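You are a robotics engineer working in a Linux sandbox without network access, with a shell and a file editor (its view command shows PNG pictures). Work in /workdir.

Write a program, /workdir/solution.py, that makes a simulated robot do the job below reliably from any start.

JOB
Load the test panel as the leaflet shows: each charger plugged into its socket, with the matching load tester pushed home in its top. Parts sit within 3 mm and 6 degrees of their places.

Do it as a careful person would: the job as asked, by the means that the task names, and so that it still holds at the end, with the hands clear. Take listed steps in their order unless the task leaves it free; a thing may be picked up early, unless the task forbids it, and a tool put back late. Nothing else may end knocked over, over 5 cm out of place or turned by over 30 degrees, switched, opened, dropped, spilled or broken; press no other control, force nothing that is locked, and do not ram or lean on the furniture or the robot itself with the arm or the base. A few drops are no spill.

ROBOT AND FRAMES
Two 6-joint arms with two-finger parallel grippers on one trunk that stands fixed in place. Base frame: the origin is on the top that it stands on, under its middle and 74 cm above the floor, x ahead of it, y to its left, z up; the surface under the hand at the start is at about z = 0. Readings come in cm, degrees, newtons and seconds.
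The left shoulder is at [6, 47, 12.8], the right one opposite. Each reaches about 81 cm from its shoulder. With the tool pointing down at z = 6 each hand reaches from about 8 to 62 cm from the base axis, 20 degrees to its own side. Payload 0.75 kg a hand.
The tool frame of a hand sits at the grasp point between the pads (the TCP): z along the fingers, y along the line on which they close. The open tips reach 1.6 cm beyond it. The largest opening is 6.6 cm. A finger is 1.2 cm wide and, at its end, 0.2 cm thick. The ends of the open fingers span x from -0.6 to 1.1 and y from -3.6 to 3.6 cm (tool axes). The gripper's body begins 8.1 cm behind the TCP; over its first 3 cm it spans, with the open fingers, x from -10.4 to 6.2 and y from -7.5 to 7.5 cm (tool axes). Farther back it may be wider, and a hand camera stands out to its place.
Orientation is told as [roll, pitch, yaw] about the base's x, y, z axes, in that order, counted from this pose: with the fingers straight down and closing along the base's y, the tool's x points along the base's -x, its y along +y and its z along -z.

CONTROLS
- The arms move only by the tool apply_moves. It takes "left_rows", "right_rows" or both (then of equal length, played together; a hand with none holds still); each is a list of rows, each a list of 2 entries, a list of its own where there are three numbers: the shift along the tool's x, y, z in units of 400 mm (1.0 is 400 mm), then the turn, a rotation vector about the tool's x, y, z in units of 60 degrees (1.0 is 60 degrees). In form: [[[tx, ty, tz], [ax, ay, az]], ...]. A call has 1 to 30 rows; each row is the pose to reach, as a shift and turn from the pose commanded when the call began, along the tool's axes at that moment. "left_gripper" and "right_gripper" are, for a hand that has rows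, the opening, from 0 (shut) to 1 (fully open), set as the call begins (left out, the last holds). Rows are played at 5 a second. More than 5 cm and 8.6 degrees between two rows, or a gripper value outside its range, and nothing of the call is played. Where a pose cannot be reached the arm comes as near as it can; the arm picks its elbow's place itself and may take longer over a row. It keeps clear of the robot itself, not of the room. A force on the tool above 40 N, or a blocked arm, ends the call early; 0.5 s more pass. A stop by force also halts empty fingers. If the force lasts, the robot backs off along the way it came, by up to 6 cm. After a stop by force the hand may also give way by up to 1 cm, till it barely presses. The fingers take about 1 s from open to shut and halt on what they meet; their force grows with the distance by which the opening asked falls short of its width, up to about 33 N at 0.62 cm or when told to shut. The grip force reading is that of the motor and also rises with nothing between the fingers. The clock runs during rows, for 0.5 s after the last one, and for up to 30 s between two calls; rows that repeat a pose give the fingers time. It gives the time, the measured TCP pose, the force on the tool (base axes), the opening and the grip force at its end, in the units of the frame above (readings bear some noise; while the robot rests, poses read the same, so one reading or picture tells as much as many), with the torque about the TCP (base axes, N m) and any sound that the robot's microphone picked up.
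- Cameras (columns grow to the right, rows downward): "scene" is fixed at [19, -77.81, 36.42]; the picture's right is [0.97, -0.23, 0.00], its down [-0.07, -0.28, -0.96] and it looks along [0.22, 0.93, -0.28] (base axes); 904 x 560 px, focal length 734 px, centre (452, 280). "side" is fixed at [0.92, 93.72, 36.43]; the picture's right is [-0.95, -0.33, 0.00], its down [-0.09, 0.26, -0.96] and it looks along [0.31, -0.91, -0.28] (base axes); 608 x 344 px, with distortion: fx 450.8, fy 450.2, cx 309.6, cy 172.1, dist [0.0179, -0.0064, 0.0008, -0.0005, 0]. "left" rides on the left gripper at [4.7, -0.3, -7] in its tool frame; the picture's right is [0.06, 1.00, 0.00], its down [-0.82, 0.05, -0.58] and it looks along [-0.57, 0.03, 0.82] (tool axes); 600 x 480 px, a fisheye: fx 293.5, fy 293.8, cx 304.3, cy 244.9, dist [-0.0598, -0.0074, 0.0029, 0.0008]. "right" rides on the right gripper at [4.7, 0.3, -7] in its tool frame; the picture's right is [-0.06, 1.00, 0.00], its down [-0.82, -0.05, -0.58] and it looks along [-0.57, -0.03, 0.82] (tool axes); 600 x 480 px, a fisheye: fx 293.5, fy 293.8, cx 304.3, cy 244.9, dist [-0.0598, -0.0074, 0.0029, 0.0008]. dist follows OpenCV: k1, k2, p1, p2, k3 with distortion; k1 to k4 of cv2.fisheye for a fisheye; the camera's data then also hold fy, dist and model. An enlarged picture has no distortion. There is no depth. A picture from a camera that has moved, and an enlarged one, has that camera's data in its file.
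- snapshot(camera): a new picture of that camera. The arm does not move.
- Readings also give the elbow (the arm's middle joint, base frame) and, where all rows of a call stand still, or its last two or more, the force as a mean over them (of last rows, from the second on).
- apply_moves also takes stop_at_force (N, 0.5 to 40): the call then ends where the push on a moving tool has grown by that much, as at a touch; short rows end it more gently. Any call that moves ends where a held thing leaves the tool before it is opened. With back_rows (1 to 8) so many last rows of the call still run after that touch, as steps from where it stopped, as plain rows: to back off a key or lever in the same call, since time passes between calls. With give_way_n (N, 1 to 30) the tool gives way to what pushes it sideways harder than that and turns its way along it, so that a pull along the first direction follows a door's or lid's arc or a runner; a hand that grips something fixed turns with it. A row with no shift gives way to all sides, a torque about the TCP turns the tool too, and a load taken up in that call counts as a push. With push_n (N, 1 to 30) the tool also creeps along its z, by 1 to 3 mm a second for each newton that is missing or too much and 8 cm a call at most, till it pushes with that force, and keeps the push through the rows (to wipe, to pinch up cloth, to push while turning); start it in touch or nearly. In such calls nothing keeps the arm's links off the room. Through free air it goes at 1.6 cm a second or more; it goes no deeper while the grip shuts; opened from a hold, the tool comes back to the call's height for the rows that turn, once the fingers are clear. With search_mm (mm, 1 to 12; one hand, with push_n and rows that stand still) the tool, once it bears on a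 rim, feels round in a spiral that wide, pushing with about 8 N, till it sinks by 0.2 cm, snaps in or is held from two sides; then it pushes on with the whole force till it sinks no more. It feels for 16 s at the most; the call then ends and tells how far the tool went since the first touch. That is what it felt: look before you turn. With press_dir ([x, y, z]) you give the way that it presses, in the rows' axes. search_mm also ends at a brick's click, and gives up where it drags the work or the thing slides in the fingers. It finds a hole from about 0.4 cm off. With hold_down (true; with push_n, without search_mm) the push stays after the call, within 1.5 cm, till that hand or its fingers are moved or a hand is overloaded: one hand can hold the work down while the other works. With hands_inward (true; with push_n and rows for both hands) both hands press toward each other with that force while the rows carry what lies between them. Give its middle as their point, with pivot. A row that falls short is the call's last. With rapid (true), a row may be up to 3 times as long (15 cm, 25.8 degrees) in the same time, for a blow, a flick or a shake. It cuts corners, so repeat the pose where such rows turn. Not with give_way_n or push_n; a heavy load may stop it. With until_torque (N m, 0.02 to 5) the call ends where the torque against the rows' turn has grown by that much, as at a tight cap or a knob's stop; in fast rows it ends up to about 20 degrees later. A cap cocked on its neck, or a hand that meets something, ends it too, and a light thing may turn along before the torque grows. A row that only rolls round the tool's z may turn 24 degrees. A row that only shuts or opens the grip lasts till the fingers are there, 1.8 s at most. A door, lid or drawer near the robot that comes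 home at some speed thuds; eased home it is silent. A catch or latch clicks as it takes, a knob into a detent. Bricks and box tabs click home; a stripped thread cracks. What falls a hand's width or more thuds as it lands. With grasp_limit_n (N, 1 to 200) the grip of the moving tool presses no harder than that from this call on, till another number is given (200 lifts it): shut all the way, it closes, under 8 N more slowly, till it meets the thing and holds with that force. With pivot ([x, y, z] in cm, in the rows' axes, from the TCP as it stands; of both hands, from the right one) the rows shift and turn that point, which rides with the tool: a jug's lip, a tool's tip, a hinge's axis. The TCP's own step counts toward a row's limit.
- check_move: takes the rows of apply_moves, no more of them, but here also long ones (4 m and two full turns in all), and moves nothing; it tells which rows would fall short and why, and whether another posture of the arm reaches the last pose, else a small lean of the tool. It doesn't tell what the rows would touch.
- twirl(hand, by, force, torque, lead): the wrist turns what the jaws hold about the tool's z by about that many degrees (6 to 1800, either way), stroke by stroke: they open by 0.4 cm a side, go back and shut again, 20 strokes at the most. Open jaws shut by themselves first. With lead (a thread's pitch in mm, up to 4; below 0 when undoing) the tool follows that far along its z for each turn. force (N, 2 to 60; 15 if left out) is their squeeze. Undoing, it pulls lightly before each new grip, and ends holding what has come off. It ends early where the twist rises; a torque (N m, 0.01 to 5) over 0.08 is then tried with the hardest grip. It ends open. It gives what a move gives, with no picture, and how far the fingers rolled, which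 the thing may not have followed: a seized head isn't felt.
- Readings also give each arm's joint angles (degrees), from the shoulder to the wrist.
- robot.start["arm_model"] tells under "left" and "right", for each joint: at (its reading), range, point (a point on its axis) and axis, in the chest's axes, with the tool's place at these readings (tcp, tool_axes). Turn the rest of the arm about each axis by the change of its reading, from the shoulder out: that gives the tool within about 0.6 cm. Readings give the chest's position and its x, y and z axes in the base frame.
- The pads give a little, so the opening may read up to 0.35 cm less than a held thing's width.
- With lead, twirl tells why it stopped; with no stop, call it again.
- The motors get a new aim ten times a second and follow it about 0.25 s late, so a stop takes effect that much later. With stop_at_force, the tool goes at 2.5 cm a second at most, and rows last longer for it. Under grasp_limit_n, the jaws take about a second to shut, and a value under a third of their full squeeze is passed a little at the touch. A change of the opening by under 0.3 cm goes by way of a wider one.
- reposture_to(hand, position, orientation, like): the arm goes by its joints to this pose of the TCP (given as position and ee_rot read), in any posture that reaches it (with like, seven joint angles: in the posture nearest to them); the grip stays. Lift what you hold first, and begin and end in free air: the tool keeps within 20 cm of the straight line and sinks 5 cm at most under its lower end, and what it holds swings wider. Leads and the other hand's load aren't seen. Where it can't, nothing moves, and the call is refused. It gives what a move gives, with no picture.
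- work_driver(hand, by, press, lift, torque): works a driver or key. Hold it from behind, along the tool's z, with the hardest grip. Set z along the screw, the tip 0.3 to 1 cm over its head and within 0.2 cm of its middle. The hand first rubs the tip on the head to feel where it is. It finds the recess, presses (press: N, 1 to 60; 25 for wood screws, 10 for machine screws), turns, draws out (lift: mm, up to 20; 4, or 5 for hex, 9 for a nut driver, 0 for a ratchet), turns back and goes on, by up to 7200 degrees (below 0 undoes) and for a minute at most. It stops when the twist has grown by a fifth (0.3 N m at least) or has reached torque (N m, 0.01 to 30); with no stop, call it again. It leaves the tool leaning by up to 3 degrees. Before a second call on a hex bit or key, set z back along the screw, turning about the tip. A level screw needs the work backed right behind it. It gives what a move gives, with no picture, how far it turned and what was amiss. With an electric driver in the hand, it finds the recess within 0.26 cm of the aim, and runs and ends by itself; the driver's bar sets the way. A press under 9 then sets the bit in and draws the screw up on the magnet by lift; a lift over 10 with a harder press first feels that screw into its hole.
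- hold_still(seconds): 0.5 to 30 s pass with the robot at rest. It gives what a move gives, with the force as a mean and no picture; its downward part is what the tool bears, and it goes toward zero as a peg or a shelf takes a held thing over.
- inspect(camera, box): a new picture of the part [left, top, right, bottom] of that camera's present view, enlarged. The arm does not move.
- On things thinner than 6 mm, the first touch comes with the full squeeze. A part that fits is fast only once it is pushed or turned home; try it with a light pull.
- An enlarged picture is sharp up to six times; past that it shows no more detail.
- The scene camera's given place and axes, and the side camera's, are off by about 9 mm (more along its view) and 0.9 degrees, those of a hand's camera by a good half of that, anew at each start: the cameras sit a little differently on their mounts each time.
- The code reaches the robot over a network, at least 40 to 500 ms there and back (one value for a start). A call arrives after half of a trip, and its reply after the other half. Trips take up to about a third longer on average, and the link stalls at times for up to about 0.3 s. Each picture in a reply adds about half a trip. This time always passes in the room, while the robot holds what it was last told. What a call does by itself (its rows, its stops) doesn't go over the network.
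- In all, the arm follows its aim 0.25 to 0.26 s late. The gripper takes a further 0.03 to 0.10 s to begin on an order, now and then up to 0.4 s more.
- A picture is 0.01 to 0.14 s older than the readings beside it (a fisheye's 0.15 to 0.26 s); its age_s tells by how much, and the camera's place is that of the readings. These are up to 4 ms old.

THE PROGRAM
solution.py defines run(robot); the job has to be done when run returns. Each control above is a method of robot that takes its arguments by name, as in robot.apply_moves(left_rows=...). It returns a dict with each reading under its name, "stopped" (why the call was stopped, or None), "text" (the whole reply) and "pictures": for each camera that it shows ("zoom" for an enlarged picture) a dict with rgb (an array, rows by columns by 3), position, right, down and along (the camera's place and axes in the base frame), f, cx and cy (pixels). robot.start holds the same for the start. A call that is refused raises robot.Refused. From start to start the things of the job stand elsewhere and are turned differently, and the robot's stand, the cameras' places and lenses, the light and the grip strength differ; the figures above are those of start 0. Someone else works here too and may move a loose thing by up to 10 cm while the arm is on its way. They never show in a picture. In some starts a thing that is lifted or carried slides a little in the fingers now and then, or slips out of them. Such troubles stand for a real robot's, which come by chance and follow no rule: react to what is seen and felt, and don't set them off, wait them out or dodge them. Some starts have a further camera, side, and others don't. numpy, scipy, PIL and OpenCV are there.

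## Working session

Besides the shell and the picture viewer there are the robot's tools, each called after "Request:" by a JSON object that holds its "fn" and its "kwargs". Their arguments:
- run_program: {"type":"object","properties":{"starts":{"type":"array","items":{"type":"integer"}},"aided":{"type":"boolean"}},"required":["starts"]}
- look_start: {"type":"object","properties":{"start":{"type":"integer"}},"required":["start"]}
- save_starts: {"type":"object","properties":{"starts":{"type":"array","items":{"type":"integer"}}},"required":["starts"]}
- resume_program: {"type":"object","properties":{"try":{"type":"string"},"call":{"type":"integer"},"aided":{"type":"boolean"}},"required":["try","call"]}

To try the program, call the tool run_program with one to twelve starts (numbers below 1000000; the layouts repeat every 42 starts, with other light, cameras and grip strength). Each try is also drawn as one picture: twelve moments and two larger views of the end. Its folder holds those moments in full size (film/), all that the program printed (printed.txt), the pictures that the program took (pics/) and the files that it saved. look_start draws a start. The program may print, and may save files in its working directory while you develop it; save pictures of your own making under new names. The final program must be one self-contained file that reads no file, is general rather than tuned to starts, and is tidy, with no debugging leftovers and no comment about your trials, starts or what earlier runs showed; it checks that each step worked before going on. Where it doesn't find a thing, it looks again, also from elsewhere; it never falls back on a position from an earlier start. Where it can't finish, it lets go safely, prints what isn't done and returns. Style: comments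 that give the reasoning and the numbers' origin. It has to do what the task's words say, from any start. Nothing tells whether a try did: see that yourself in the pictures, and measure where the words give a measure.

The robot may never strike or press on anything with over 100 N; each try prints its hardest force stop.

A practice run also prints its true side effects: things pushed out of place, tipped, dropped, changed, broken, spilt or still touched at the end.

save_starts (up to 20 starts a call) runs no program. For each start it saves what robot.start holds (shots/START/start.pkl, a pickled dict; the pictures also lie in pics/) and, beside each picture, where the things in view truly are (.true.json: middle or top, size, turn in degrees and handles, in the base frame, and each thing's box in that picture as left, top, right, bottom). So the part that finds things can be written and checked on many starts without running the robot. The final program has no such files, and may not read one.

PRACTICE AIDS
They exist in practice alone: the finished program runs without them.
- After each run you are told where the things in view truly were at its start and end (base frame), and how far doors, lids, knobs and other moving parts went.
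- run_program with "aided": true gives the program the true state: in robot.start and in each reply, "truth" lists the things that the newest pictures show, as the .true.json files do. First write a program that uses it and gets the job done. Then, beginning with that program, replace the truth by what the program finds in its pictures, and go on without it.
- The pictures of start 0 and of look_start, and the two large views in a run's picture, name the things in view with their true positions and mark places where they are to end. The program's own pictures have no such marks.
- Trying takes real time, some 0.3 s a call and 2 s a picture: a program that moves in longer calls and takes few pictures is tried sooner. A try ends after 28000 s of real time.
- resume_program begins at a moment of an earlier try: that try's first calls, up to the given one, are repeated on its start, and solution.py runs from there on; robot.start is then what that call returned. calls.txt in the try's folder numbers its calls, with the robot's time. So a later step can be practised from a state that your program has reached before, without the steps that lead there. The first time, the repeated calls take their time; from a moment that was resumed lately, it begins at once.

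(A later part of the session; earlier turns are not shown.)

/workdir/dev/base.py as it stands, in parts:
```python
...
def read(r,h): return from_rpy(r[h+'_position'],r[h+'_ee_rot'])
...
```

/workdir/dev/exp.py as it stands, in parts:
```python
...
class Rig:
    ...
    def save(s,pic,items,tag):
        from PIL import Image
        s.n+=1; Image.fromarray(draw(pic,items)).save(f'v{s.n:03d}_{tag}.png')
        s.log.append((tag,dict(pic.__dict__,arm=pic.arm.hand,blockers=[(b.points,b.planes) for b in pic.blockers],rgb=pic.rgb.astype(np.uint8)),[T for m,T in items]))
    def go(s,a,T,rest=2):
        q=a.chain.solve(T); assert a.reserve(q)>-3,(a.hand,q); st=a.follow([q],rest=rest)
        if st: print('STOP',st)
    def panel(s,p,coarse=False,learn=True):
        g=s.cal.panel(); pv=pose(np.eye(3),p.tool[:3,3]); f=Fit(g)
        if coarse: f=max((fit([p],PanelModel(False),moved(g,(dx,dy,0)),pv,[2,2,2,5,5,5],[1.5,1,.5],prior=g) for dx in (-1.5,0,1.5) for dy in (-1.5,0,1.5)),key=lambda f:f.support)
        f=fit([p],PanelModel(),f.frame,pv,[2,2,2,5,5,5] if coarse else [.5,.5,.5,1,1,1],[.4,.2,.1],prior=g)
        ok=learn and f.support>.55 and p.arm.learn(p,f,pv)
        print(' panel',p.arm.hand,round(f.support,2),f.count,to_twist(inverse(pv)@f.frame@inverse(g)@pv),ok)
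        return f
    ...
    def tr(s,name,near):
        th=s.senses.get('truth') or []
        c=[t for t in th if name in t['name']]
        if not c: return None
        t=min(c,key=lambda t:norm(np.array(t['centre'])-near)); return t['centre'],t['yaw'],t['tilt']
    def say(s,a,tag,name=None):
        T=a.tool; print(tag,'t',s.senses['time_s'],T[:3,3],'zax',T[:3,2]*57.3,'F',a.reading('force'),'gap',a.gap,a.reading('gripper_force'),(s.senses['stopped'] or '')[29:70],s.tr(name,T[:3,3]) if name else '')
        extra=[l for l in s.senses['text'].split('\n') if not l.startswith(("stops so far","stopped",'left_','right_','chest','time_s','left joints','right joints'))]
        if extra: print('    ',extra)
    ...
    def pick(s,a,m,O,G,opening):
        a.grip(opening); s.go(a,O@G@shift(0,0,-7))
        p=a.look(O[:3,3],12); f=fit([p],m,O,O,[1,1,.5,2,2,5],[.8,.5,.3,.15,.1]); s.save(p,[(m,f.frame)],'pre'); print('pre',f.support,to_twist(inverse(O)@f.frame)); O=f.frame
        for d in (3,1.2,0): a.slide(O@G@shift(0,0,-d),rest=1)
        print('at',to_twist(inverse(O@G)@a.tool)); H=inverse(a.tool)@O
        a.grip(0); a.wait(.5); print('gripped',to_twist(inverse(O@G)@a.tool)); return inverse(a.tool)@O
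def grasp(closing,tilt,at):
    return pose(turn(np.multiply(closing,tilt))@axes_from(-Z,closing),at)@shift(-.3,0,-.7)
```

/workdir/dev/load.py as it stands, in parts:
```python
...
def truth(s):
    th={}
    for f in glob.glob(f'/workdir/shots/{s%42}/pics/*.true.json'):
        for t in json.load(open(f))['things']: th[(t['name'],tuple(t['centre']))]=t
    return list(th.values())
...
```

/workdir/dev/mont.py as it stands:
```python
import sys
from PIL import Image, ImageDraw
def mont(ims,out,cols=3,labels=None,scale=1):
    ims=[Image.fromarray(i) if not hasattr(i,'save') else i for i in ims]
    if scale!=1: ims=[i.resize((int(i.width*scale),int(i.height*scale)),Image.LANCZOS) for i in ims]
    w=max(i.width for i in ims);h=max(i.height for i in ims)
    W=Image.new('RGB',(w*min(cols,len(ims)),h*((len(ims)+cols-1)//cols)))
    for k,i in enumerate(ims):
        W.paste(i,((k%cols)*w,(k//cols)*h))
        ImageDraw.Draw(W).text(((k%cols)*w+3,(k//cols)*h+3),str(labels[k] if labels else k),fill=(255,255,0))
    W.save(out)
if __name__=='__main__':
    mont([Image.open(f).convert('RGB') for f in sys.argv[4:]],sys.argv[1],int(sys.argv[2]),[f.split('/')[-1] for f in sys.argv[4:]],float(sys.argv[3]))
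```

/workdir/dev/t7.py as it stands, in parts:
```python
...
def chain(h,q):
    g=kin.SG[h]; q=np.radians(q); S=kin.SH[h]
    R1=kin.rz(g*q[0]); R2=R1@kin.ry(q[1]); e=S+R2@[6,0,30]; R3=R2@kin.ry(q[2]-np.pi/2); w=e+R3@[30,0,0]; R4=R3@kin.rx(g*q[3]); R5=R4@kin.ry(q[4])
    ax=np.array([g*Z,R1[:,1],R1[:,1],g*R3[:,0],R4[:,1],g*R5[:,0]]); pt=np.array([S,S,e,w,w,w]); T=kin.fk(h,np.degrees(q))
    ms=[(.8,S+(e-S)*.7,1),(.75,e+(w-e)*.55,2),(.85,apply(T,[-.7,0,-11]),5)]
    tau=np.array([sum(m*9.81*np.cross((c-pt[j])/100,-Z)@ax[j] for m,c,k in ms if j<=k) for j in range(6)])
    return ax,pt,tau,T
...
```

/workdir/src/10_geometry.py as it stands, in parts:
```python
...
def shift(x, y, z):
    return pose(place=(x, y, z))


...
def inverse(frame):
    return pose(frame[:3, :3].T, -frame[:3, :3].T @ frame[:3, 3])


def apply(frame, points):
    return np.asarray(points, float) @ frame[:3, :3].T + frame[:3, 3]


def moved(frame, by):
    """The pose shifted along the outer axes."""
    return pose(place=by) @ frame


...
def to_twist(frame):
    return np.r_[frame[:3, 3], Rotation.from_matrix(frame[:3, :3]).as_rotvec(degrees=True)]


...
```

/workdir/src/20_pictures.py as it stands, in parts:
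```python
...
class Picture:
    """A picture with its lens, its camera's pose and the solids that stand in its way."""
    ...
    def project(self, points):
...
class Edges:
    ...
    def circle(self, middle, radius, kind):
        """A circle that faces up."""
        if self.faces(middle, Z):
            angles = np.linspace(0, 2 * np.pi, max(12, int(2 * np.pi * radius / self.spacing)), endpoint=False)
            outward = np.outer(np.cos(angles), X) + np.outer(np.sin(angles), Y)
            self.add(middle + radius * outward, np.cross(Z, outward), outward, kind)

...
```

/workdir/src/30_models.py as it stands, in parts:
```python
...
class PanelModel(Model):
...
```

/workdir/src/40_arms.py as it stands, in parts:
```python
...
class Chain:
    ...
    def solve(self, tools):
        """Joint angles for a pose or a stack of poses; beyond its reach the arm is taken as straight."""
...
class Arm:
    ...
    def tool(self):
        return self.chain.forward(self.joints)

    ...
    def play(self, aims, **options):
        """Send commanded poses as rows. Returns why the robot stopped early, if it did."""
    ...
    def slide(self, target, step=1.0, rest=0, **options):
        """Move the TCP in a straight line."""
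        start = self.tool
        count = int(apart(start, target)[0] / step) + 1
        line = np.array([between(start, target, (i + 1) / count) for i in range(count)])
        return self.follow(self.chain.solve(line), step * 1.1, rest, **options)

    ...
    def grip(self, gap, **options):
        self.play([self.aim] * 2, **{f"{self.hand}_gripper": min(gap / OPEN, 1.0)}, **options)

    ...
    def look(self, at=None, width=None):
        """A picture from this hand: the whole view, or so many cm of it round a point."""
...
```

Request:
{"fn": "resume_program", "kwargs": {"try": "011_start49", "call": 102, "aided": true}}

```text
start 49: the program ran to its end; ended at 336 s after 69 calls; force stops 0; side effects: none; picture: runs/013_start49/film.png
truly, at the start (base frame, cm): white fast charger middle [35.5, 50.8, 1.4], turned 88.0 degrees; yellow load tester middle [30.6, -25.8, 3.8], turned -90.0 degrees; black fast charger middle [5.7, 15.2, 1.4], turned -128.0 degrees; red load tester middle [30.6, -15.2, 3.8], turned -90.0 degrees; green fast charger middle [4.6, 29.3, 1.4], turned -39.0 degrees; blue load tester middle [30.6, -20.5, 3.8], turned -90.0 degrees; green fast charger middle [37.6, 22.6, 1.4], turned 161.0 degrees; blue load tester middle [23.4, -20.5, 3.8], turned -90.0 degrees; white fast charger middle [23.4, 39.7, 4.2], turned -90.0 degrees; yellow load tester middle [23.4, -25.8, 3.8], turned -90.0 degrees; black fast charger middle [48.1, 33.9, 1.4], turned 77.0 degrees; red load tester middle [23.4, -15.2, 3.8], turned -90.0 degrees; leaflet middle [53.2, 1.9, 13.3], turned -89.0 degrees
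truly, at the end (base frame, cm): white fast charger middle [35.5, 50.8, 1.4], turned 88.0 degrees; yellow load tester middle [30.6, -25.8, 3.8], turned -90.0 degrees; black fast charger middle [5.7, 15.2, 1.4], turned -128.0 degrees; red load tester middle [30.6, -15.2, 3.8], turned -90.0 degrees; green fast charger middle [4.6, 29.3, 1.4], turned -39.0 degrees; blue load tester middle [30.6, -20.5, 3.8], turned -90.0 degrees; green fast charger middle [37.6, 22.6, 1.4], turned 161.0 degrees; blue load tester middle [23.4, -20.5, 3.8], turned -90.0 degrees; white fast charger middle [18.5, 6.0, 6.6], turned -90.0 degrees; yellow load tester middle [23.4, -25.8, 3.8], turned -90.0 degrees; black fast charger middle [48.1, 33.9, 1.4], turned 77.0 degrees; red load tester middle [18.5, 6.1, 12.2], turned -91.0 degrees; leaflet middle [53.2, 1.9, 13.3], turned -89.0 degrees
 1.18 22.7  ([18.5, 5.9, 12.8], -90.0, 2)
pull t 284.7 [18.9   5.17 15.19] zax [ -1.46  33.61 -46.39] F [0.0, 1.0, -1.7] gap 1.18 23.2  ([18.6, 6.0, 14.2], -90.0, 2)
     ['heard: pop']
call 145 0.83 H [ 0.   -0.    0.   -1.    0.03 -0.04] 0.73 [ 0.   -0.22  0.    0.01  0.    0.03]
  e [ 0.04 -0.03  0.26] [-0.08 -0.05  0.01] ([18.5, 5.9, 13.5], -90.0, 1)
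search t 297.5 [18.83  5.31 13.13] zax [ -0.39  35.43 -45.04] F [-0.4, -1.8, 2.7] gap 1.18 23.6 : it sank and bears again, or is held fro ([18.6, 6.2, 12.2], -90.0, 1)
     ['the right tool went since the first touch: [-0.03, 0.13, -0.71]', 'heard: snap']
  e [ 0.1   0.27 -0.14  1.71 -0.29 -0.39]
pull t 298.8 [18.76  5.13 13.25] zax [ -0.77  34.56 -45.7 ] F [0.3, 2.9, -6.1] gap 1.18 23.5  ([18.5, 6.0, 12.3], -90.0, 2)
pull t 300.0 [18.79  5.06 13.7 ] zax [ -0.95  33.86 -46.22] F [0.3, -0.6, -5.4] gap 1.18 22.5  ([18.5, 5.9, 12.7], -90.0, 3)
pull t 301.3 [18.86  5.28 15.26] zax [ -0.84  34.19 -45.98] F [-0.1, -1.2, -1.9] gap 1.18 23.2  ([18.6, 6.1, 14.3], -90.0, 2)
     ['heard: pop']
call 155 0.65 H [-0.02 -0.04 -0.01 -2.79  0.58  0.11] 0.66 [-0.03 -0.25  0.    0.01 -0.   -0.01]
  e [0.01 0.   0.59] [0.48 0.05 0.13] ([18.3, 5.5, 13.8], -90.0, 1)
search t 314.9 [18.7   4.99 13.12] zax [  0.24  38.92 -42.06] F [0.2, -1.5, -0.4] gap 1.18 23.0 : it sank and bears again, or is held fro ([18.5, 5.9, 12.2], -90.0, 3)
     ['the right tool went since the first touch: [0.07, 0.23, -0.65]', 'heard: snap']
  e [ 0.18  0.39 -0.09  3.52 -0.56 -0.2 ]
pull t 316.1 [18.71  4.82 13.15] zax [  0.09  38.19 -42.71] F [1.7, 4.5, -4.7] gap 1.18 22.9  ([18.5, 5.8, 12.3], -90.0, 2)
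pull t 317.4 [18.7   4.73 13.42] zax [ -0.16  37.31 -43.49] F [2.1, 5.3, -10.1] gap 1.18 23.5  ([18.5, 5.7, 12.5], -90.0, 2)
pull t 318.6 [18.74  4.94 15.2 ] zax [ -0.07  37.85 -43.02] F [-0.7, -0.4, -2.5] gap 1.18 23.1  ([18.5, 5.9, 14.3], -91.0, 3)
     ['heard: pop']
call 165 0.64 H [-0.    0.   -0.01  0.31 -0.16  0.12] 0.39 [ 0.   -0.14  0.   -0.01 -0.   -0.07]
  e [-0.03 -0.02  0.1 ] [-0.15  0.25 -0.06] ([18.5, 5.8, 13.3], -91.0, 1)
search t 331.5 [18.8   5.18 13.1 ] zax [ -0.14  37.41 -43.41] F [-0.4, -1.0, 3.0] gap 1.18 22.8 : it sank and bears again, or is held fro ([18.5, 6.1, 12.2], -91.0, 1)
     ['the right tool went since the first touch: [0.03, 0.15, -0.72]', 'heard: snap']
  e [ 0.05  0.26 -0.16  1.81 -0.01 -0.27]
open t 333.2 [18.74  5.12 13.06] zax [ -0.15  37.1  -43.67] F [-0.1, -0.4, -1.4] gap 3.52 0.1  ([18.5, 6.1, 12.2], -91.0, 0)
```

```bash
cd /workdir; grep -v "^pull\|pop" runs/013_start49/printed.txt | cut -c1-200 | head -24; cd runs/013_start49; python3 ../../dev/mont.py /tmp/m.png 3 0.8 $(ls v*.png | tail -7 | head -6)
```

```text
call 102
[ 48.49  -1.43 136.95  54.87  27.7   92.53] [ 72.98  16.82  92.45  15.82  38.   153.34] [0.   0.82 0.57]
[ 49.19  -1.39 135.97  53.37  27.85 -85.21] [ 73.17  17.45  90.79  15.32  38.94 -25.94] [ 0.   -0.82 -0.57]
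pre 0.776445028674667 [ 0.38  0.01 -0.09  0.9  -0.36  0.76]
at [-0.32 -0.23  0.06  0.27 -0.18  0.2 ]
gripped [-0.23 -0.06  0.08  0.12 -0.28  0.12]
grip t 227.8 [ 23.72 -15.99   4.84] zax [ -0.27  33.37 -46.58] F [-1.4, -1.6, 0.6] gap 1.18 23.7  ([23.3, -15.2, 3.8], -90.0, 0)
lift t 232.0 [ 23.81 -16.    18.82] zax [ -0.93  32.77 -47.  ] F [0.3, 0.8, -2.1] gap 1.18 23.1  ([23.4, -15.1, 17.7], -90.0, 1)
call 115 0.82 H [-0.04  0.14 -0.04 -0.63 -0.62 -0.16] 0.72 [ 0.   -0.08  0.    0.    0.    0.05]
  e [0.03 0.04 0.21] [-0.04  0.2   0.06] ([18.5, 6.0, 13.4], -90.0, 1)
search t 245.9 [18.8   5.2  13.15] zax [ -0.65  34.65 -45.63] F [0.2, -0.4, 0.4] gap 1.18 23.0 : it sank and bears again, or is held fro ([18.5, 6.1, 12.2], -90.0, 1)
     ['the right tool went since the first touch: [-0.02, 0.04, -0.68]', 'heard: snap']
  e [ 0.07  0.16 -0.14  1.85  0.02 -0.27]
call 125 0.78 H [-0.01  0.09  0.01  0.85 -0.03 -0.  ] 0.75 [ 0.   -0.23  0.   -0.01  0.   -0.  ]
  e [ 0.04 -0.06 -0.13] [-0.56  0.16 -0.08] ([18.5, 5.6, 13.1], -90.0, 3)
search t 262.4 [18.81  5.28 13.15] zax [ -0.59  33.77 -46.29] F [-0.9, -2.2, 0.6] gap 1.18 23.5 : it sank and bears again, or is held fro ([18.5, 6.1, 12.2], -90.0, 1)
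     ['the right tool went since the first touch: [-0.02, 0.24, -0.81]', 'heard: snap']
  e [ 0.07  0.47 -0.15  1.62 -0.11 -0.17]
call 135 0.83 H [-0.   -0.05 -0.02 -0.97 -0.03 -0.06] 0.72 [-0.   -0.21  0.    0.01 -0.   -0.  ]
  e [-0.01  0.02  0.16] [0.03 0.29 0.07] ([18.6, 5.8, 13.4], -90.0, 2)
search t 280.9 [18.86  5.2  13.15] zax [ -0.97  34.78 -45.53] F [0.1, 1.4, -0.3] gap 1.18 22.8 : it sank and bears again, or is held fro ([18.6, 6.1, 12.2], -90.0, 1)
     ['the right tool went since the first touch: [-0.05, 0.21, -0.67]', 'heard: snap']
  e [-0.04  0.35 -0.14  1.89  0.04  0.17]
call 145 0.83 H [ 0.   -0.    0.   -1.    0.03 -0.04] 0.73 [ 0.   -0.22  0.    0.01  0.    0.03]
```

View /tmp/m.png

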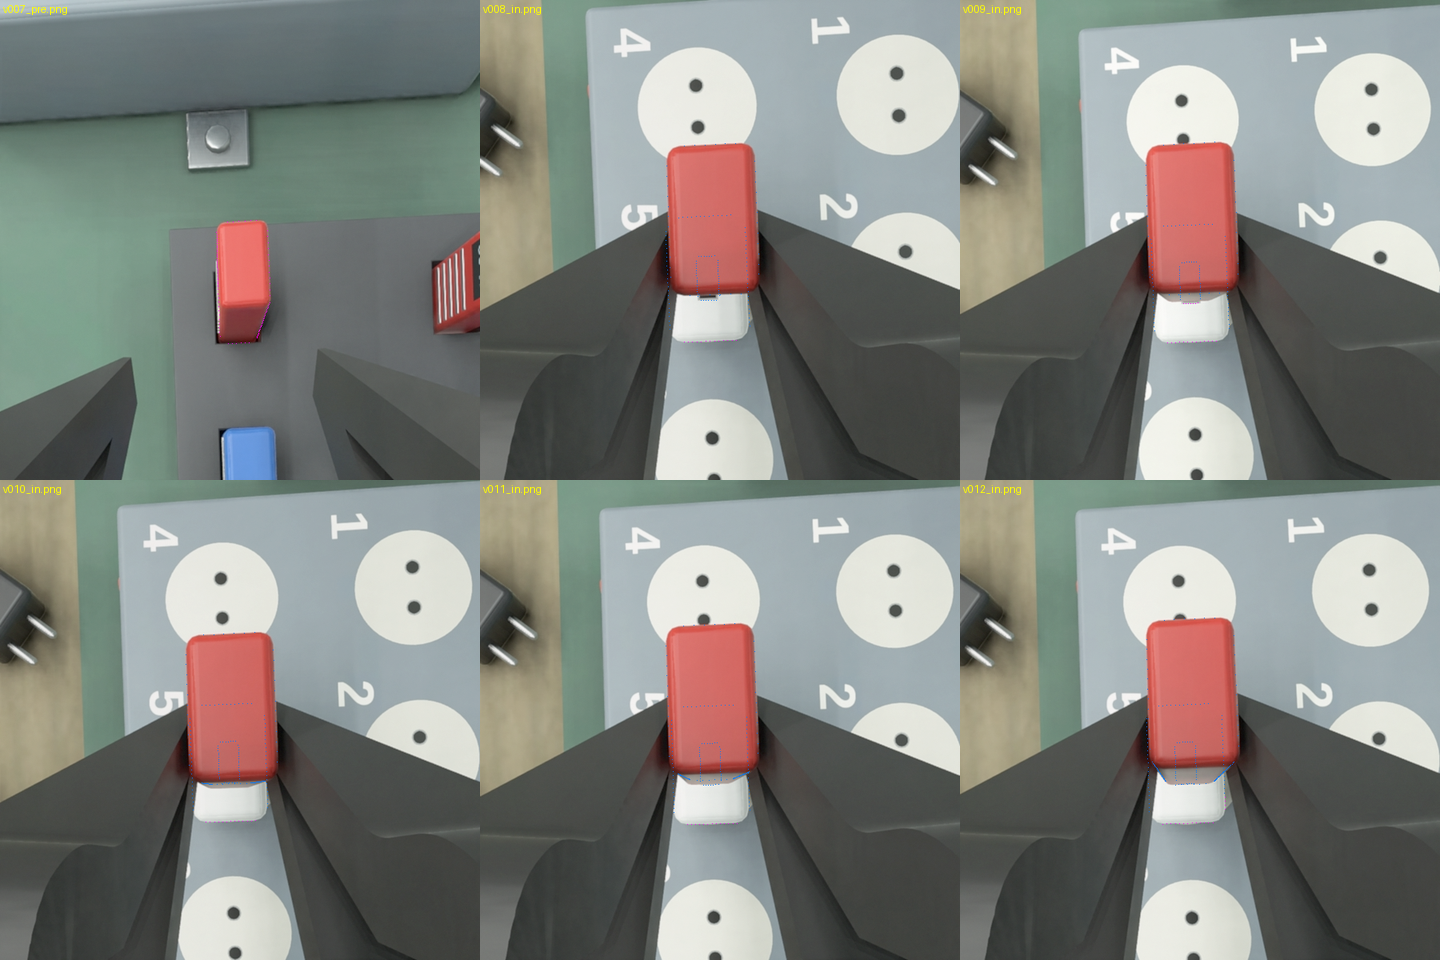

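```bash
cd /workdir; python3 - <<'E'
s=open('solution.py').read()
s=s[:s.index("    col={")]
s+='''    a=L; k0=4
    for closing,tilt,socks in ((Y,-42,((3,0),(0,0),(1,.2),(5,0),(2,-.2))),(-Y,45,((3,0),(0,0),(1,.2),(5,0),(2,-.2)))):
        G=grasp(closing,tilt,(0,0,.6)); O=g.cal.panel()@shift(*SOCKETS[k0])@shift(0,0,2.5); print(a.chain.solve(O@G),(O@G)[:3,0],(O@G)[:3,2])
        g.go(a,moved(O@G,(0,0,16)))
        H=g.pick(a,m,O,G,6.6); g.say(a,'grip','charger')
        for k,off in socks:
            for i in range(3): a.play([moved(a.aim,(0,0,2))]*2)
            g.say(a,'pull','charger')
            S=g.cal.panel()@shift(*SOCKETS[k])@shift(0,0,2.5); k0=k
            g.go(a,moved(S,(0,0,8))@inverse(H)); a.slide(moved(S,(0,0,5))@inverse(H),rest=2)
            p=a.look((a.tool@H)[:3,3]-[0,0,2],12)
            f=fit([p],m,p.tool@H,p.tool,[.5,.1,.5,2,5,2],[.5,.3,.15,.1]); p.blockers.append(m.body.at(f.frame)); pf=g.panel(p,learn=False); p.blockers.pop(); g.save(p,[(m,f.frame),(PanelModel(),pf.frame)],'in')
            print('call',robot.n,round(f.support,2),'H',to_twist(inverse(H)@inverse(p.tool)@f.frame)); H=inverse(p.tool)@f.frame; S=g.cal.panel()@shift(*SOCKETS[k])@shift(off,off,2.5)
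            for up in (3.6,2.7,2.2):
                a.slide(moved(S,(0,0,up))@inverse(H),step=.5)
            print('  e',apply(inverse(S)@a.tool@H,m.tip)+[0,0,2.5],to_twist(inverse(S)@a.tool@H)[3:],g.tr('charger',S[:3,3]))
            a.play([a.aim]*3,push_n=20,search_mm=4,press_dir=(-H[:3,2]).tolist()); g.say(a,'search','charger'); print('  e',to_twist(inverse(S)@a.tool@H))
        a.grip(6.6); g.say(a,'open','charger'); a.slide(a.tool@shift(0,0,-8),rest=3); a.slide(moved(a.tool,(0,0,12)))
'''
open('solution.py','w').write(s)
E
```

```text
(no output)
```

Request:
{"fn": "resume_program", "kwargs": {"try": "011_start49", "call": 102, "aided": true}}

```text
start 49: the program ran to its end; ended at 541 s after 124 calls; force stops 1, the hardest at 43 N; side effects: none; picture: runs/014_start49/film.png
truly, at the start (base frame, cm): white fast charger middle [35.5, 50.8, 1.4], turned 88.0 degrees; yellow load tester middle [30.6, -25.8, 3.8], turned -90.0 degrees; black fast charger middle [5.7, 15.2, 1.4], turned -128.0 degrees; red load tester middle [30.6, -15.2, 3.8], turned -90.0 degrees; green fast charger middle [4.6, 29.3, 1.4], turned -39.0 degrees; blue load tester middle [30.6, -20.5, 3.8], turned -90.0 degrees; green fast charger middle [37.6, 22.6, 1.4], turned 161.0 degrees; blue load tester middle [23.4, -20.5, 3.8], turned -90.0 degrees; white fast charger middle [23.4, 39.7, 4.2], turned -90.0 degrees; yellow load tester middle [23.4, -25.8, 3.8], turned -90.0 degrees; black fast charger middle [48.1, 33.9, 1.4], turned 77.0 degrees; red load tester middle [23.4, -15.2, 3.8], turned -90.0 degrees; leaflet middle [53.2, 1.9, 13.3], turned -89.0 degrees
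truly, at the end (base frame, cm): white fast charger middle [35.5, 50.8, 1.4], turned 88.0 degrees; yellow load tester middle [30.6, -25.8, 3.8], turned -90.0 degrees; black fast charger middle [5.7, 15.2, 1.4], turned -128.0 degrees; red load tester middle [30.6, -15.2, 3.8], turned -90.0 degrees; green fast charger middle [4.6, 29.3, 1.4], turned -39.0 degrees; blue load tester middle [30.6, -20.5, 3.8], turned -90.0 degrees; green fast charger middle [37.6, 22.6, 1.4], turned 161.0 degrees; blue load tester middle [23.4, -20.5, 3.8], turned -90.0 degrees; white fast charger middle [27.5, 6.1, 6.6], turned -90.0 degrees; yellow load tester middle [23.4, -25.8, 3.8], turned -90.0 degrees; black fast charger middle [48.1, 33.9, 1.4], turned 77.0 degrees; red load tester middle [23.4, -15.2, 3.8], turned -90.0 degrees; leaflet middle [53.2, 1.9, 13.3], turned -89.0 degrees
8.31 15.85 10.76] zax [ 38.92   1.49 -42.02] F [0.1, 0.6, -2.2] gap 0.0 18.0  ([27.5, 6.1, 6.7], -90.0, 3)
 panel left 0.15 11 [ 0.01  0.02 -0.01  0.02 -0.    0.01] False
call 189 0.22 H [-0.11  0.01  0.99 -0.31 -3.14 -0.62]
  e [-0.    0.01  0.37] [-0.06  0.14  0.17] ([27.5, 6.1, 6.7], -90.0, 3)
search t 447.0 [26.22 14.43  6.33] zax [ 37.1    0.24 -43.67] F [5.4, -4.6, 8.8] gap 0.0 17.9  ([27.5, 6.1, 6.7], -90.0, 3)
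     ['the left tool went since the first touch: [-1.11, 0.36, -0.01]']
  e [-1.27  0.42 -0.17 -0.17 -0.86 -1.19]
pull t 450.7 [25.92 15.24 10.72] zax [ 36.35   2.27 -44.24] F [-0.3, 0.8, -1.6] gap 0.0 17.3  ([27.5, 6.1, 6.7], -90.0, 3)
 panel left 0.84 61 [-0.07  0.05 -0.16 -0.18  0.04 -0.1 ] False
call 199 0.3 H [-0.32  0.05  0.35 -0.75 -1.5  -0.47]
  e [ 0.01 -0.95  3.21] [-2.9  -2.1  -1.08] ([27.6, 6.0, 6.6], -90.0, 2)
search t 479.1 [29.61  5.47 10.47] zax [ 36.61   0.75 -44.07] F [1.5, 0.7, 12.1] gap 0.0 0.0  ([27.5, 6.0, 6.6], -90.0, 1)
     ['the left tool went since the first touch: [1.72, 0.07, -0.78]']
  e [ 1.59 -0.68  4.32 -1.36 -1.76 -0.31]
pull t 482.8 [29.32  5.87 13.71] zax [ 35.34   3.93 -44.93] F [-0.1, 0.4, -3.2] gap 0.02 0.2  ([27.5, 6.0, 6.6], -90.0, 0)
 panel left 0.68 211 [-0.13  0.14 -0.16 -0.31  0.03 -0.17] False
call 209 0.13 H [ 0.14  0.03 -0.15  0.17  1.21 -0.18]
  e [-0.02 -0.01  0.28] [ 0.08  0.06 -0.2 ] ([27.5, 6.0, 6.6], -90.0, 0)
search t 499.1 [19.02 -2.41  6.29] zax [ 34.89   2.91 -45.36] F [-0.6, -1.6, 1.5] gap 0.02 0.1  it sank and bears again, or is held from ([27.5, 6.0, 6.6], -90.0, 0)
     ["left hand out of reach, approached as far as the arm can: row 3 (row 3: the arm would meet the robot's body; short by 0.0 cm and 0.0 degrees)", 'the left tool went since the first touch: [0.51, -0.32, -0.79]']
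  e [ 0.38 -0.34 -0.   -0.09  1.56  1.6 ]
pull t 502.9 [19.05 -2.15 10.76] zax [ 35.07   4.7  -45.07] F [-0.3, 0.7, -1.9] gap 0.02 0.0  ([27.5, 6.0, 6.6], -90.0, 0)
 panel left 0.28 50 [-0.09 -0.01 -0.03 -0.11  0.14  0.03] False
call 219 0.34 H [-0.25  0.1  -0.5  -0.96  2.71 -0.56]
  e [-0.09 -0.06  0.37] [ 0.09 -0.2  -0.23] ([27.5, 6.0, 6.6], -90.0, 0)
search t 532.0 [27.24 -1.79  6.18] zax [ 39.01   1.36 -41.95] F [-1.7, -8.9, 9.4] gap 0.07 2.0  ([27.5, 6.0, 6.6], -90.0, 0)
     ['the left tool went since the first touch: [-0.22, 0.54, -0.01]']
  e [-0.52  0.57 -0.62 -0.74 -0.99 -1.74]
open t 534.0 [27.44 -1.17  6.4 ] zax [ 38.45   2.25 -42.42] F [-3.0, 0.1, 9.3] gap 6.41 0.0  ([27.5, 6.0, 6.6], -90.0, 1)
```

```bash
cd /workdir; grep -v "pop\|panel" runs/014_start49/printed.txt | cut -c1-180 | head -52; cd runs/014_start49; python3 ../../dev/mont.py /tmp/m.png 4 0.6 $(ls v*.png | tail -12 | head -8)
```

```text
call 102
[ 91.22  18.77 102.55 -46.15  68.07 112.97] [-0.74 -0.   -0.67] [ 0.67  0.   -0.74]
pre 0.5179760814045411 [ 0.17  0.06 -0.16  0.28  1.92  0.74]
at [-0.05 -0.06 -0.01 -0.    0.14 -0.1 ]
gripped [ 0.01 -0.04  0.08  0.14  0.05  0.07]
grip t 229.0 [18.76  6.08  8.6 ] zax [ 36.85   0.59 -43.88] F [-1.3, -0.2, 5.8] gap 4.33 23.3  ([18.5, 6.0, 6.6], -90.0, 0)
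pull t 232.7 [18.96  6.44 12.94] zax [ 37.2    3.04 -43.48] F [0.3, 0.7, -3.1] gap 4.34 22.6  ([18.8, 6.4, 10.8], -90.0, 2)
call 117 0.6 H [-0.08 -0.   -0.1  -2.6  -2.88 -0.22]
  e [-0.01 -0.51  0.62] [-0.89  0.15 -0.08] ([18.4, 13.5, 9.1], -91.0, 1)
search t 252.2 [18.99 14.04  9.34] zax [ 37.4    0.46 -43.41] F [-1.8, 1.1, 3.3] gap 4.3 22.8  it sank and bears again, or is held from ([18.6, 14.0, 7.2], -90.0, 3)
     ['the left tool went since the first touch: [0.25, 0.55, -1.33]']
  e [ 0.35  0.04  0.5  -1.45 -1.66 -0.7 ]
pull t 255.9 [19.02 14.39 14.57] zax [ 37.81   1.98 -43.01] F [0.1, 0.8, -3.7] gap 4.3 22.3  ([18.8, 14.4, 12.4], -90.0, 2)
call 127 0.55 H [-0.03 -0.01  0.1   1.98  2.9   0.63]
  e [ 0.02 -0.11  0.21] [-0.23 -0.33 -0.2 ] ([27.3, 13.9, 8.7], -90.0, 0)
search t 269.3 [27.83 14.09  8.63] zax [ 39.64  -0.18 -41.37] F [-2.1, -0.8, 2.8] gap 4.3 23.1  it sank and bears again, or is held from ([27.5, 14.0, 6.6], -90.0, 1)
     ['the left tool went since the first touch: [0.06, 0.01, -1.7]', 'heard: snap']
  e [ 0.22  0.04 -0.11 -0.25 -1.8  -0.16]
pull t 273.0 [27.42 14.15 10.05] zax [ 37.86   3.71 -42.85] F [6.4, -14.7, -30.0] gap 4.47 23.0  ([27.4, 14.1, 6.7], -90.0, 2)
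call 137 0.17 H [ 0.21 -0.02  0.49 -1.19 -2.75 -0.25]
  e [ 0.14 -0.05  0.55] [-0.33 -0.26  0.19] ([27.6, 6.1, 7.3], -90.0, 3)
search t 295.6 [27.7   6.13  9.98] zax [ 36.93   0.55 -43.81] F [-1.1, -0.2, 1.4] gap 4.33 23.0  it sank and bears again, or is held from ([27.6, 6.0, 6.6], -90.0, 1)
     ['the left tool went since the first touch: [-0.12, -0.08, -0.72]', 'heard: snap']
  e [ 0.03 -0.12  1.72 -0.85 -0.91  0.04]
pull t 299.7 [27.62  6.36 14.79] zax [ 36.82   2.03 -43.86] F [-0.5, 0.8, 0.5] gap 0.02 17.2  the held thing left the tool; the comman ([27.5, 6.1, 6.7], -90.0, 3)
call 147 0.14 H [ 0.31 -0.22 -0.13 -1.42 -0.11  0.22]
  e [-0.07 -0.01  0.37] [-0.05  0.03 -0.04] ([27.5, 6.1, 6.7], -90.0, 3)
search t 328.4 [17.26 -0.96  6.69] zax [ 36.82   0.63 -43.9 ] F [-2.9, -8.4, 11.0] gap 0.02 17.1  ([27.5, 6.1, 6.7], -90.0, 3)
     ['the left tool went since the first touch: [-0.54, 0.64, -0.01]']
  e [-0.92  0.79 -1.71 -0.64 -0.82 -1.58]
pull t 332.2 [17.67  0.01 10.04] zax [ 36.31   4.42 -44.11] F [-0.2, -0.2, -1.4] gap 0.02 17.3  ([27.5, 6.1, 6.7], -90.0, 3)
call 157 0.34 H [ 0.4  -0.02  0.06  0.87 -0.83 -0.64]
  e [-0.13 -0.01  0.15] [ 0.07  0.02 -0.05] ([27.5, 6.1, 6.7], -90.0, 3)
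search t 362.0 [25.58 -1.34  6.68] zax [ 35.65  -0.37 -44.85] F [-3.5, -8.6, 11.2] gap 0.02 17.3  ([27.5, 6.1, 6.7], -90.0, 3)
     ['the left tool went since the first touch: [-0.67, 0.52, -0.01]']
  e [-1.02  0.55 -1.66 -1.04 -0.18 -2.27]
open t 364.0 [25.98 -0.47  6.81] zax [ 35.23   1.23 -45.17] F [-5.4, 9.5, 12.5] gap 6.32 0.0  ([27.5, 6.1, 6.7], -90.0, 3)
[ 81.96  34.18  78.83 -48.83  68.48 -78.46] [0.71 0.   0.71] [ 0.71  0.   -0.71]
pre 0.25438506809524514 [-0.56  0.2   0.62 -1.1   5.3  -1.03]
at [ 0.08  0.01 -0.11 -0.05  0.05  0.14]
gripped [-0.01 -0.09  0.16  0.   -0.16  0.26]
grip t 388.6 [26.66 -1.61  8.93] zax [ 36.47  -1.46 -44.17] F [-0.2, 0.4, 0.1] gap 0.0 17.9  ([27.5, 6.1, 6.7], -90.0, 3)
pull t 392.3 [26.87 -1.46 12.74] zax [ 36.65   0.61 -44.04] F [-0.2, 1.1, -1.6] gap 0.0 17.7  ([27.5, 6.1, 6.7], -90.0, 3)
call 179 0.19 H [-0.3   0.15  0.79 -1.13 -2.22  0.54]
  e [-0.08  0.02  0.25] [ 0.05  0.16 -0.1 ] ([27.5, 6.1, 6.7], -90.0, 3)
search t 417.0 [18.04 15.22  6.28] zax [ 38.45  -0.87 -42.47] F [-6.0, 0.4, 15.0] gap 0.0 18.0  ([27.5, 6.1, 6.7], -90.0, 3)
     ['the left tool went since the first touch: [-0.23, 1.0, -0.03]']
  e [-0.39  1.2  -1.2  -0.5   0.47 -1.48]
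pull t 420.7 [18.31 15.85 10.76] zax [ 38.92   1.49 -42.02] F [0.1, 0.6, -2.2] gap 0.0 18.0  ([27.5, 6.1, 6.7], -90.0, 3)
call 189 0.22 H [-0.11  0.01  0.99 -0.31 -3.14 -0.62]
  e [-0.    0.01  0.37] [-0.06  0.14  0.17] ([27.5, 6.1, 6.7], -90.0, 3)
search t 447.0 [26.22 14.43  6.33] zax [ 37.1    0.24 -43.67] F [5.4, -4.6, 8.8] gap 0.0 17.9  ([27.5, 6.1, 6.7], -90.0, 3)
```

View /tmp/m.png

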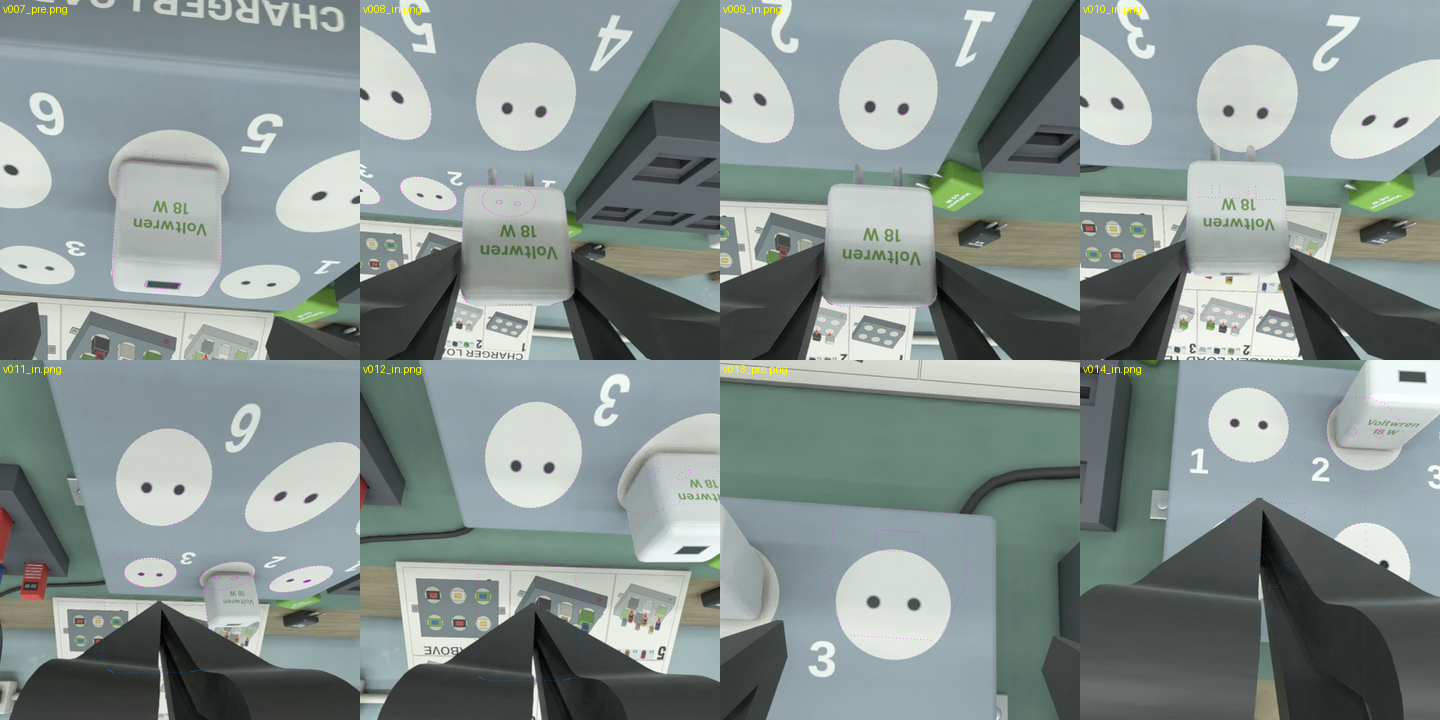

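```bash
cd /workdir; cat > dev/t11.py <<'E'
exec(open('/workdir/dev/load.py').read())
for s in range(42):
    th=truth(s); t=np.array([t['centre'] for t in th if 'tester' in t['name']]); c=(t.min(0)+t.max(0))/2-[4,-26.5,0]
    lf=[t for t in th if t['name']=='leaflet'][0]
    st=pickle.load(open(f'/workdir/shots/{s}/start.pkl','rb'))
    print(s,c[:2].round(0),len(t),'lf',lf['centre'][:2],int(lf['yaw']),'L',np.round(st['left_position']).astype(int),'R',np.round(st['right_position']).astype(int),' '.join(f"{t['name'][0]}({t['centre'][0]:.0f},{t['centre'][1]:.0f}{',z%.1f,t%d'%(t['centre'][2],t['tilt']) if t['centre'][2]>1.5 else ''})" for t in th if 'charger' in t['name']))
E
python3 dev/t11.py
```

```text
0 [33.  1.] 6 lf [66.6, 1.6] -89 L [36 21 23] R [ 34 -10  23] w(22,27) b(51,12) g(51,32) g(40,48) w(22,40) b(44,16,z3.3,t17)
1 [33. -4.] 6 lf [65.2, -0.1] -93 L [29  2 23] R [ 36 -33  28] w(21,12) b(48,24) g(14,20) g(48,-7) w(37,12,z3.0,t29) b(54,34)
2 [28. -9.] 6 lf [58.2, -2.4] -88 L [40 47 26] R [ 42 -40  26] w(18,21) b(16,35) g(44,-11) g(11,6) w(30,6,z4.2,t0) b(44,25)
3 [33.  1.] 6 lf [65.5, -6.6] -91 L [32 16 23] R [ 34 -10  23] w(18,28) b(60,24) g(57,37) g(43,45) w(27,32,z2.2,t90) b(49,11)
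4 [28.  6.] 6 lf [59.6, 12.4] -90 L [32 27 23] R [29 -4 25] w(44,35) b(31,50) g(43,11) g(42,49) w(6,26) b(46,20)
5 [28.  6.] 6 lf [60.9, 2.8] -90 L [29 21 31] R [35 -5 23] w(15,27) b(44,10) g(44,31) g(27,50) w(8,28) b(40,48)
6 [ 33. -14.] 6 lf [63.4, -8.3] -83 L [29  0 23] R [ 32 -34  31] w(35,34) b(46,14) g(49,5) g(13,-7) w(17,19) b(25,11)
7 [23.  6.] 6 lf [53.2, 1.9] -89 L [28 21 30] R [35 -7 23] w(36,51) b(6,15) g(5,29) g(38,23) w(23,40,z4.2,t0) b(48,34)
8 [33.  1.] 6 lf [66.8, 0.3] -90 L [34  9 25] R [ 32 -16  23] w(14,15) b(13,32) g(51,-1) g(50,27) w(50,12) b(21,20)Traceback (most recent call last):
  File "/workdir/dev/t11.py", line 4, in <module>
    lf=[t for t in th if t['name']=='leaflet'][0]
       ~~~~~~~~~~~~~~~~~~~~~~~~~~~~~~~~~~~~~~~^^^
IndexError: list index out of range
```

```bash
cd /workdir; sed -i "s/lf=\[t for t in th if t\['name'\]=='leaflet'\]\[0\]/lf=([t for t in th if t['name']=='leaflet']+[dict(centre=[0,0],yaw=0)])[0]/; s/for s in range(42)/for s in range(9,42)/; s/,'L',np.round(st\['left_position'\]).astype(int),'R',np.round(st\['right_position'\]).astype(int)//" dev/t11.py; python3 dev/t11.py
```

```text
9 [18. -4.] 6 lf [0, 0] 0 w(10,13) b(35,17) g(34,26) g(34,-1) w(30,40) b(13,34,z2.2,t90)
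10 [23. -9.] 6 lf [0, 0] 0 w(41,8) b(12,17) g(35,4) g(41,-9) w(37,18) b(36,37)
11 [33. -4.] 6 lf [64.4, -8.7] -89 w(17,28) b(49,11) g(47,1) g(49,-8) w(39,11,z2.2,t90) b(30,39)
12 [28.  1.] 6 lf [59.0, 9.7] -87 w(46,40) b(42,13) g(17,29) g(42,1) w(43,23) b(11,8)
13 [28.  6.] 6 lf [62.4, -0.7] -91 w(7,16) b(42,20) g(43,39) g(47,31) w(44,1) b(46,46)
14 [33.  1.] 6 lf [66.2, 0.4] -87 w(20,34) b(19,18) g(48,12) g(49,2) w(46,21) b(56,28)
15 [33.  6.] 6 lf [64.2, 6.1] -88 w(39,51) b(13,24) g(17,37) g(22,24) w(48,17) b(58,34)
16 [28.  1.] 6 lf [61.5, 10.9] -87 w(41,30) b(31,43) g(44,-8) g(45,4) w(12,16) b(12,34)
17 [33.  6.] 6 lf [66.4, 6.3] -91 w(37,52) b(54,43) g(18,22) g(16,28) w(50,24) b(27,26)
18 [33. -4.] 6 lf [66.9, -2.1] -89 w(49,15) b(15,15) g(25,28) g(30,11,z2.7,t40) w(49,25) b(23,33)
19 [33.  6.] 6 lf [65.8, 15.1] -85 w(18,23) b(43,48) g(49,36) g(48,25) w(19,46) b(16,33)
20 [33. -4.] 6 lf [66.2, -3.9] -93 w(49,3) b(48,16) g(57,28) g(21,19,z2.2,t90) w(18,36) b(38,39)
21 [28.  1.] 6 lf [57.8, -8.8] -82 w(50,35) b(13,34) g(33,45) g(32,16,z4.2,t1) w(50,20) b(46,27)
22 [28. -9.] 6 lf [59.7, -9.4] -86 w(42,-1) b(46,18) g(13,30) g(10,16) w(20,31) b(39,32)
23 [33.  6.] 6 lf [65.8, 11.2] -95 w(57,42) b(24,46) g(52,34,z2.2,t90) g(48,-1) w(24,39) b(46,15)
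24 [28. -4.] 6 lf [61.3, 2.9] -92 w(45,11) b(10,10) g(44,-4) g(26,41) w(44,20) b(45,33)
25 [28.  1.] 6 lf [59.2, 2.6] -89 w(19,35) b(43,26) g(17,21) g(42,9) w(40,15) b(42,43)
26 [23.  6.] 6 lf [56.0, 2.2] -87 w(51,36) b(39,21) g(6,27) g(38,27) w(41,35) b(15,30)
27 [28. -9.] 6 lf [59.4, -4.5] -86 w(46,25) b(15,34) g(38,32) g(32,31) w(23,23) b(43,-6)
28 [23. -4.] 6 lf [57.5, 0.5] -90 w(39,31) b(39,11) g(9,22) g(42,-0) w(32,40) b(39,22)
29 [33.  1.] 6 lf [66.1, 6.4] -86 w(35,44) b(13,28) g(50,16) g(48,1) w(47,47) b(17,19)
30 [23. -4.] 6 lf [53.8, -2.5] -89 w(34,11,z2.7,t41) b(43,30) g(29,41) g(37,-6) w(12,24) b(36,2)
31 [33.  6.] 6 lf [65.9, 14.9] -86 w(32,47) b(49,29) g(48,8) g(49,18) w(14,32) b(56,43)
32 [33. -4.] 6 lf [66.3, -2.2] -91 w(50,23) b(49,-9) g(31,41) g(47,15) w(50,8) b(50,40)
33 [33.  6.] 6 lf [66.9, 8.5] -89 w(46,16) b(47,8) g(50,-2) g(14,22) w(51,38) b(24,28)
34 [28. -4.] 6 lf [59.9, -8.1] -96 w(32,42) b(52,24) g(13,13) g(16,33) w(42,6) b(43,16)
35 [18. -4.] 6 lf [50.0, -4.7] -90 w(38,29) b(34,-4) g(34,11) g(2,12) w(11,18) b(31,39)
36 [18. -4.] 6 lf [49.6, -1.0] -93 w(42,30) b(34,12) g(9,17) g(33,-3) w(8,28) b(4,12)
37 [33. -9.] 6 lf [65.8, -13.0] -85 w(25,15) b(15,4) g(51,17) g(36,35) w(27,21) b(47,-11)
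38 [28.  1.] 6 lf [60.6, 4.6] -86 w(42,5) b(47,36) g(43,-10,z1.6,t81) g(37,16,z3.4,t3) w(17,32) b(43,18)
39 [33. -9.] 6 lf [65.5, -2.1] -88 w(46,36) b(48,4) g(49,-11) g(50,18) w(21,12) b(26,33)
40 [33. 11.] 6 lf [67.2, 10.5] -91 w(20,47) b(48,24) g(29,54) g(24,39) w(22,28) b(51,41)
41 [23. -4.] 6 lf [56.8, 6.9] -90 w(20,12,z3.0,t29) b(40,5) g(37,17) g(8,23) w(40,23) b(37,32)
```

```bash
cd /workdir; cat > dev/t12.py <<'E'
exec(open('/workdir/dev/load.py').read())
from PIL import Image
ims=[]
for s,cam in ((0,'side'),(9,'scene'),(35,'scene'),(40,'scene')):
    st=pickle.load(open(f'shots/{s}/start.pkl','rb'))
    p=Picture(st['pictures'][cam]); im=np.ascontiguousarray((255*(p.rgb/255)**.7).astype(np.uint8))
    a=np.linspace(0,6.28,40)
    for z,r in ((0,7),(5,7),(10,5),(20,5),(30,5),(40,5)):
        for u,v in p.project(np.c_[r*np.cos(a),r*np.sin(a),0*a+z]): cv2.circle(im,(int(u),int(v)),1,(255,0,255),-1)
    Image.fromarray(im).resize((760,450)).save(f'/tmp/t{s}.png')
E
python3 dev/t12.py; python3 dev/mont.py /tmp/m.png 2 1 /tmp/t0.png /tmp/t9.png /tmp/t35.png /tmp/t40.png
```

```text
(no output)
```

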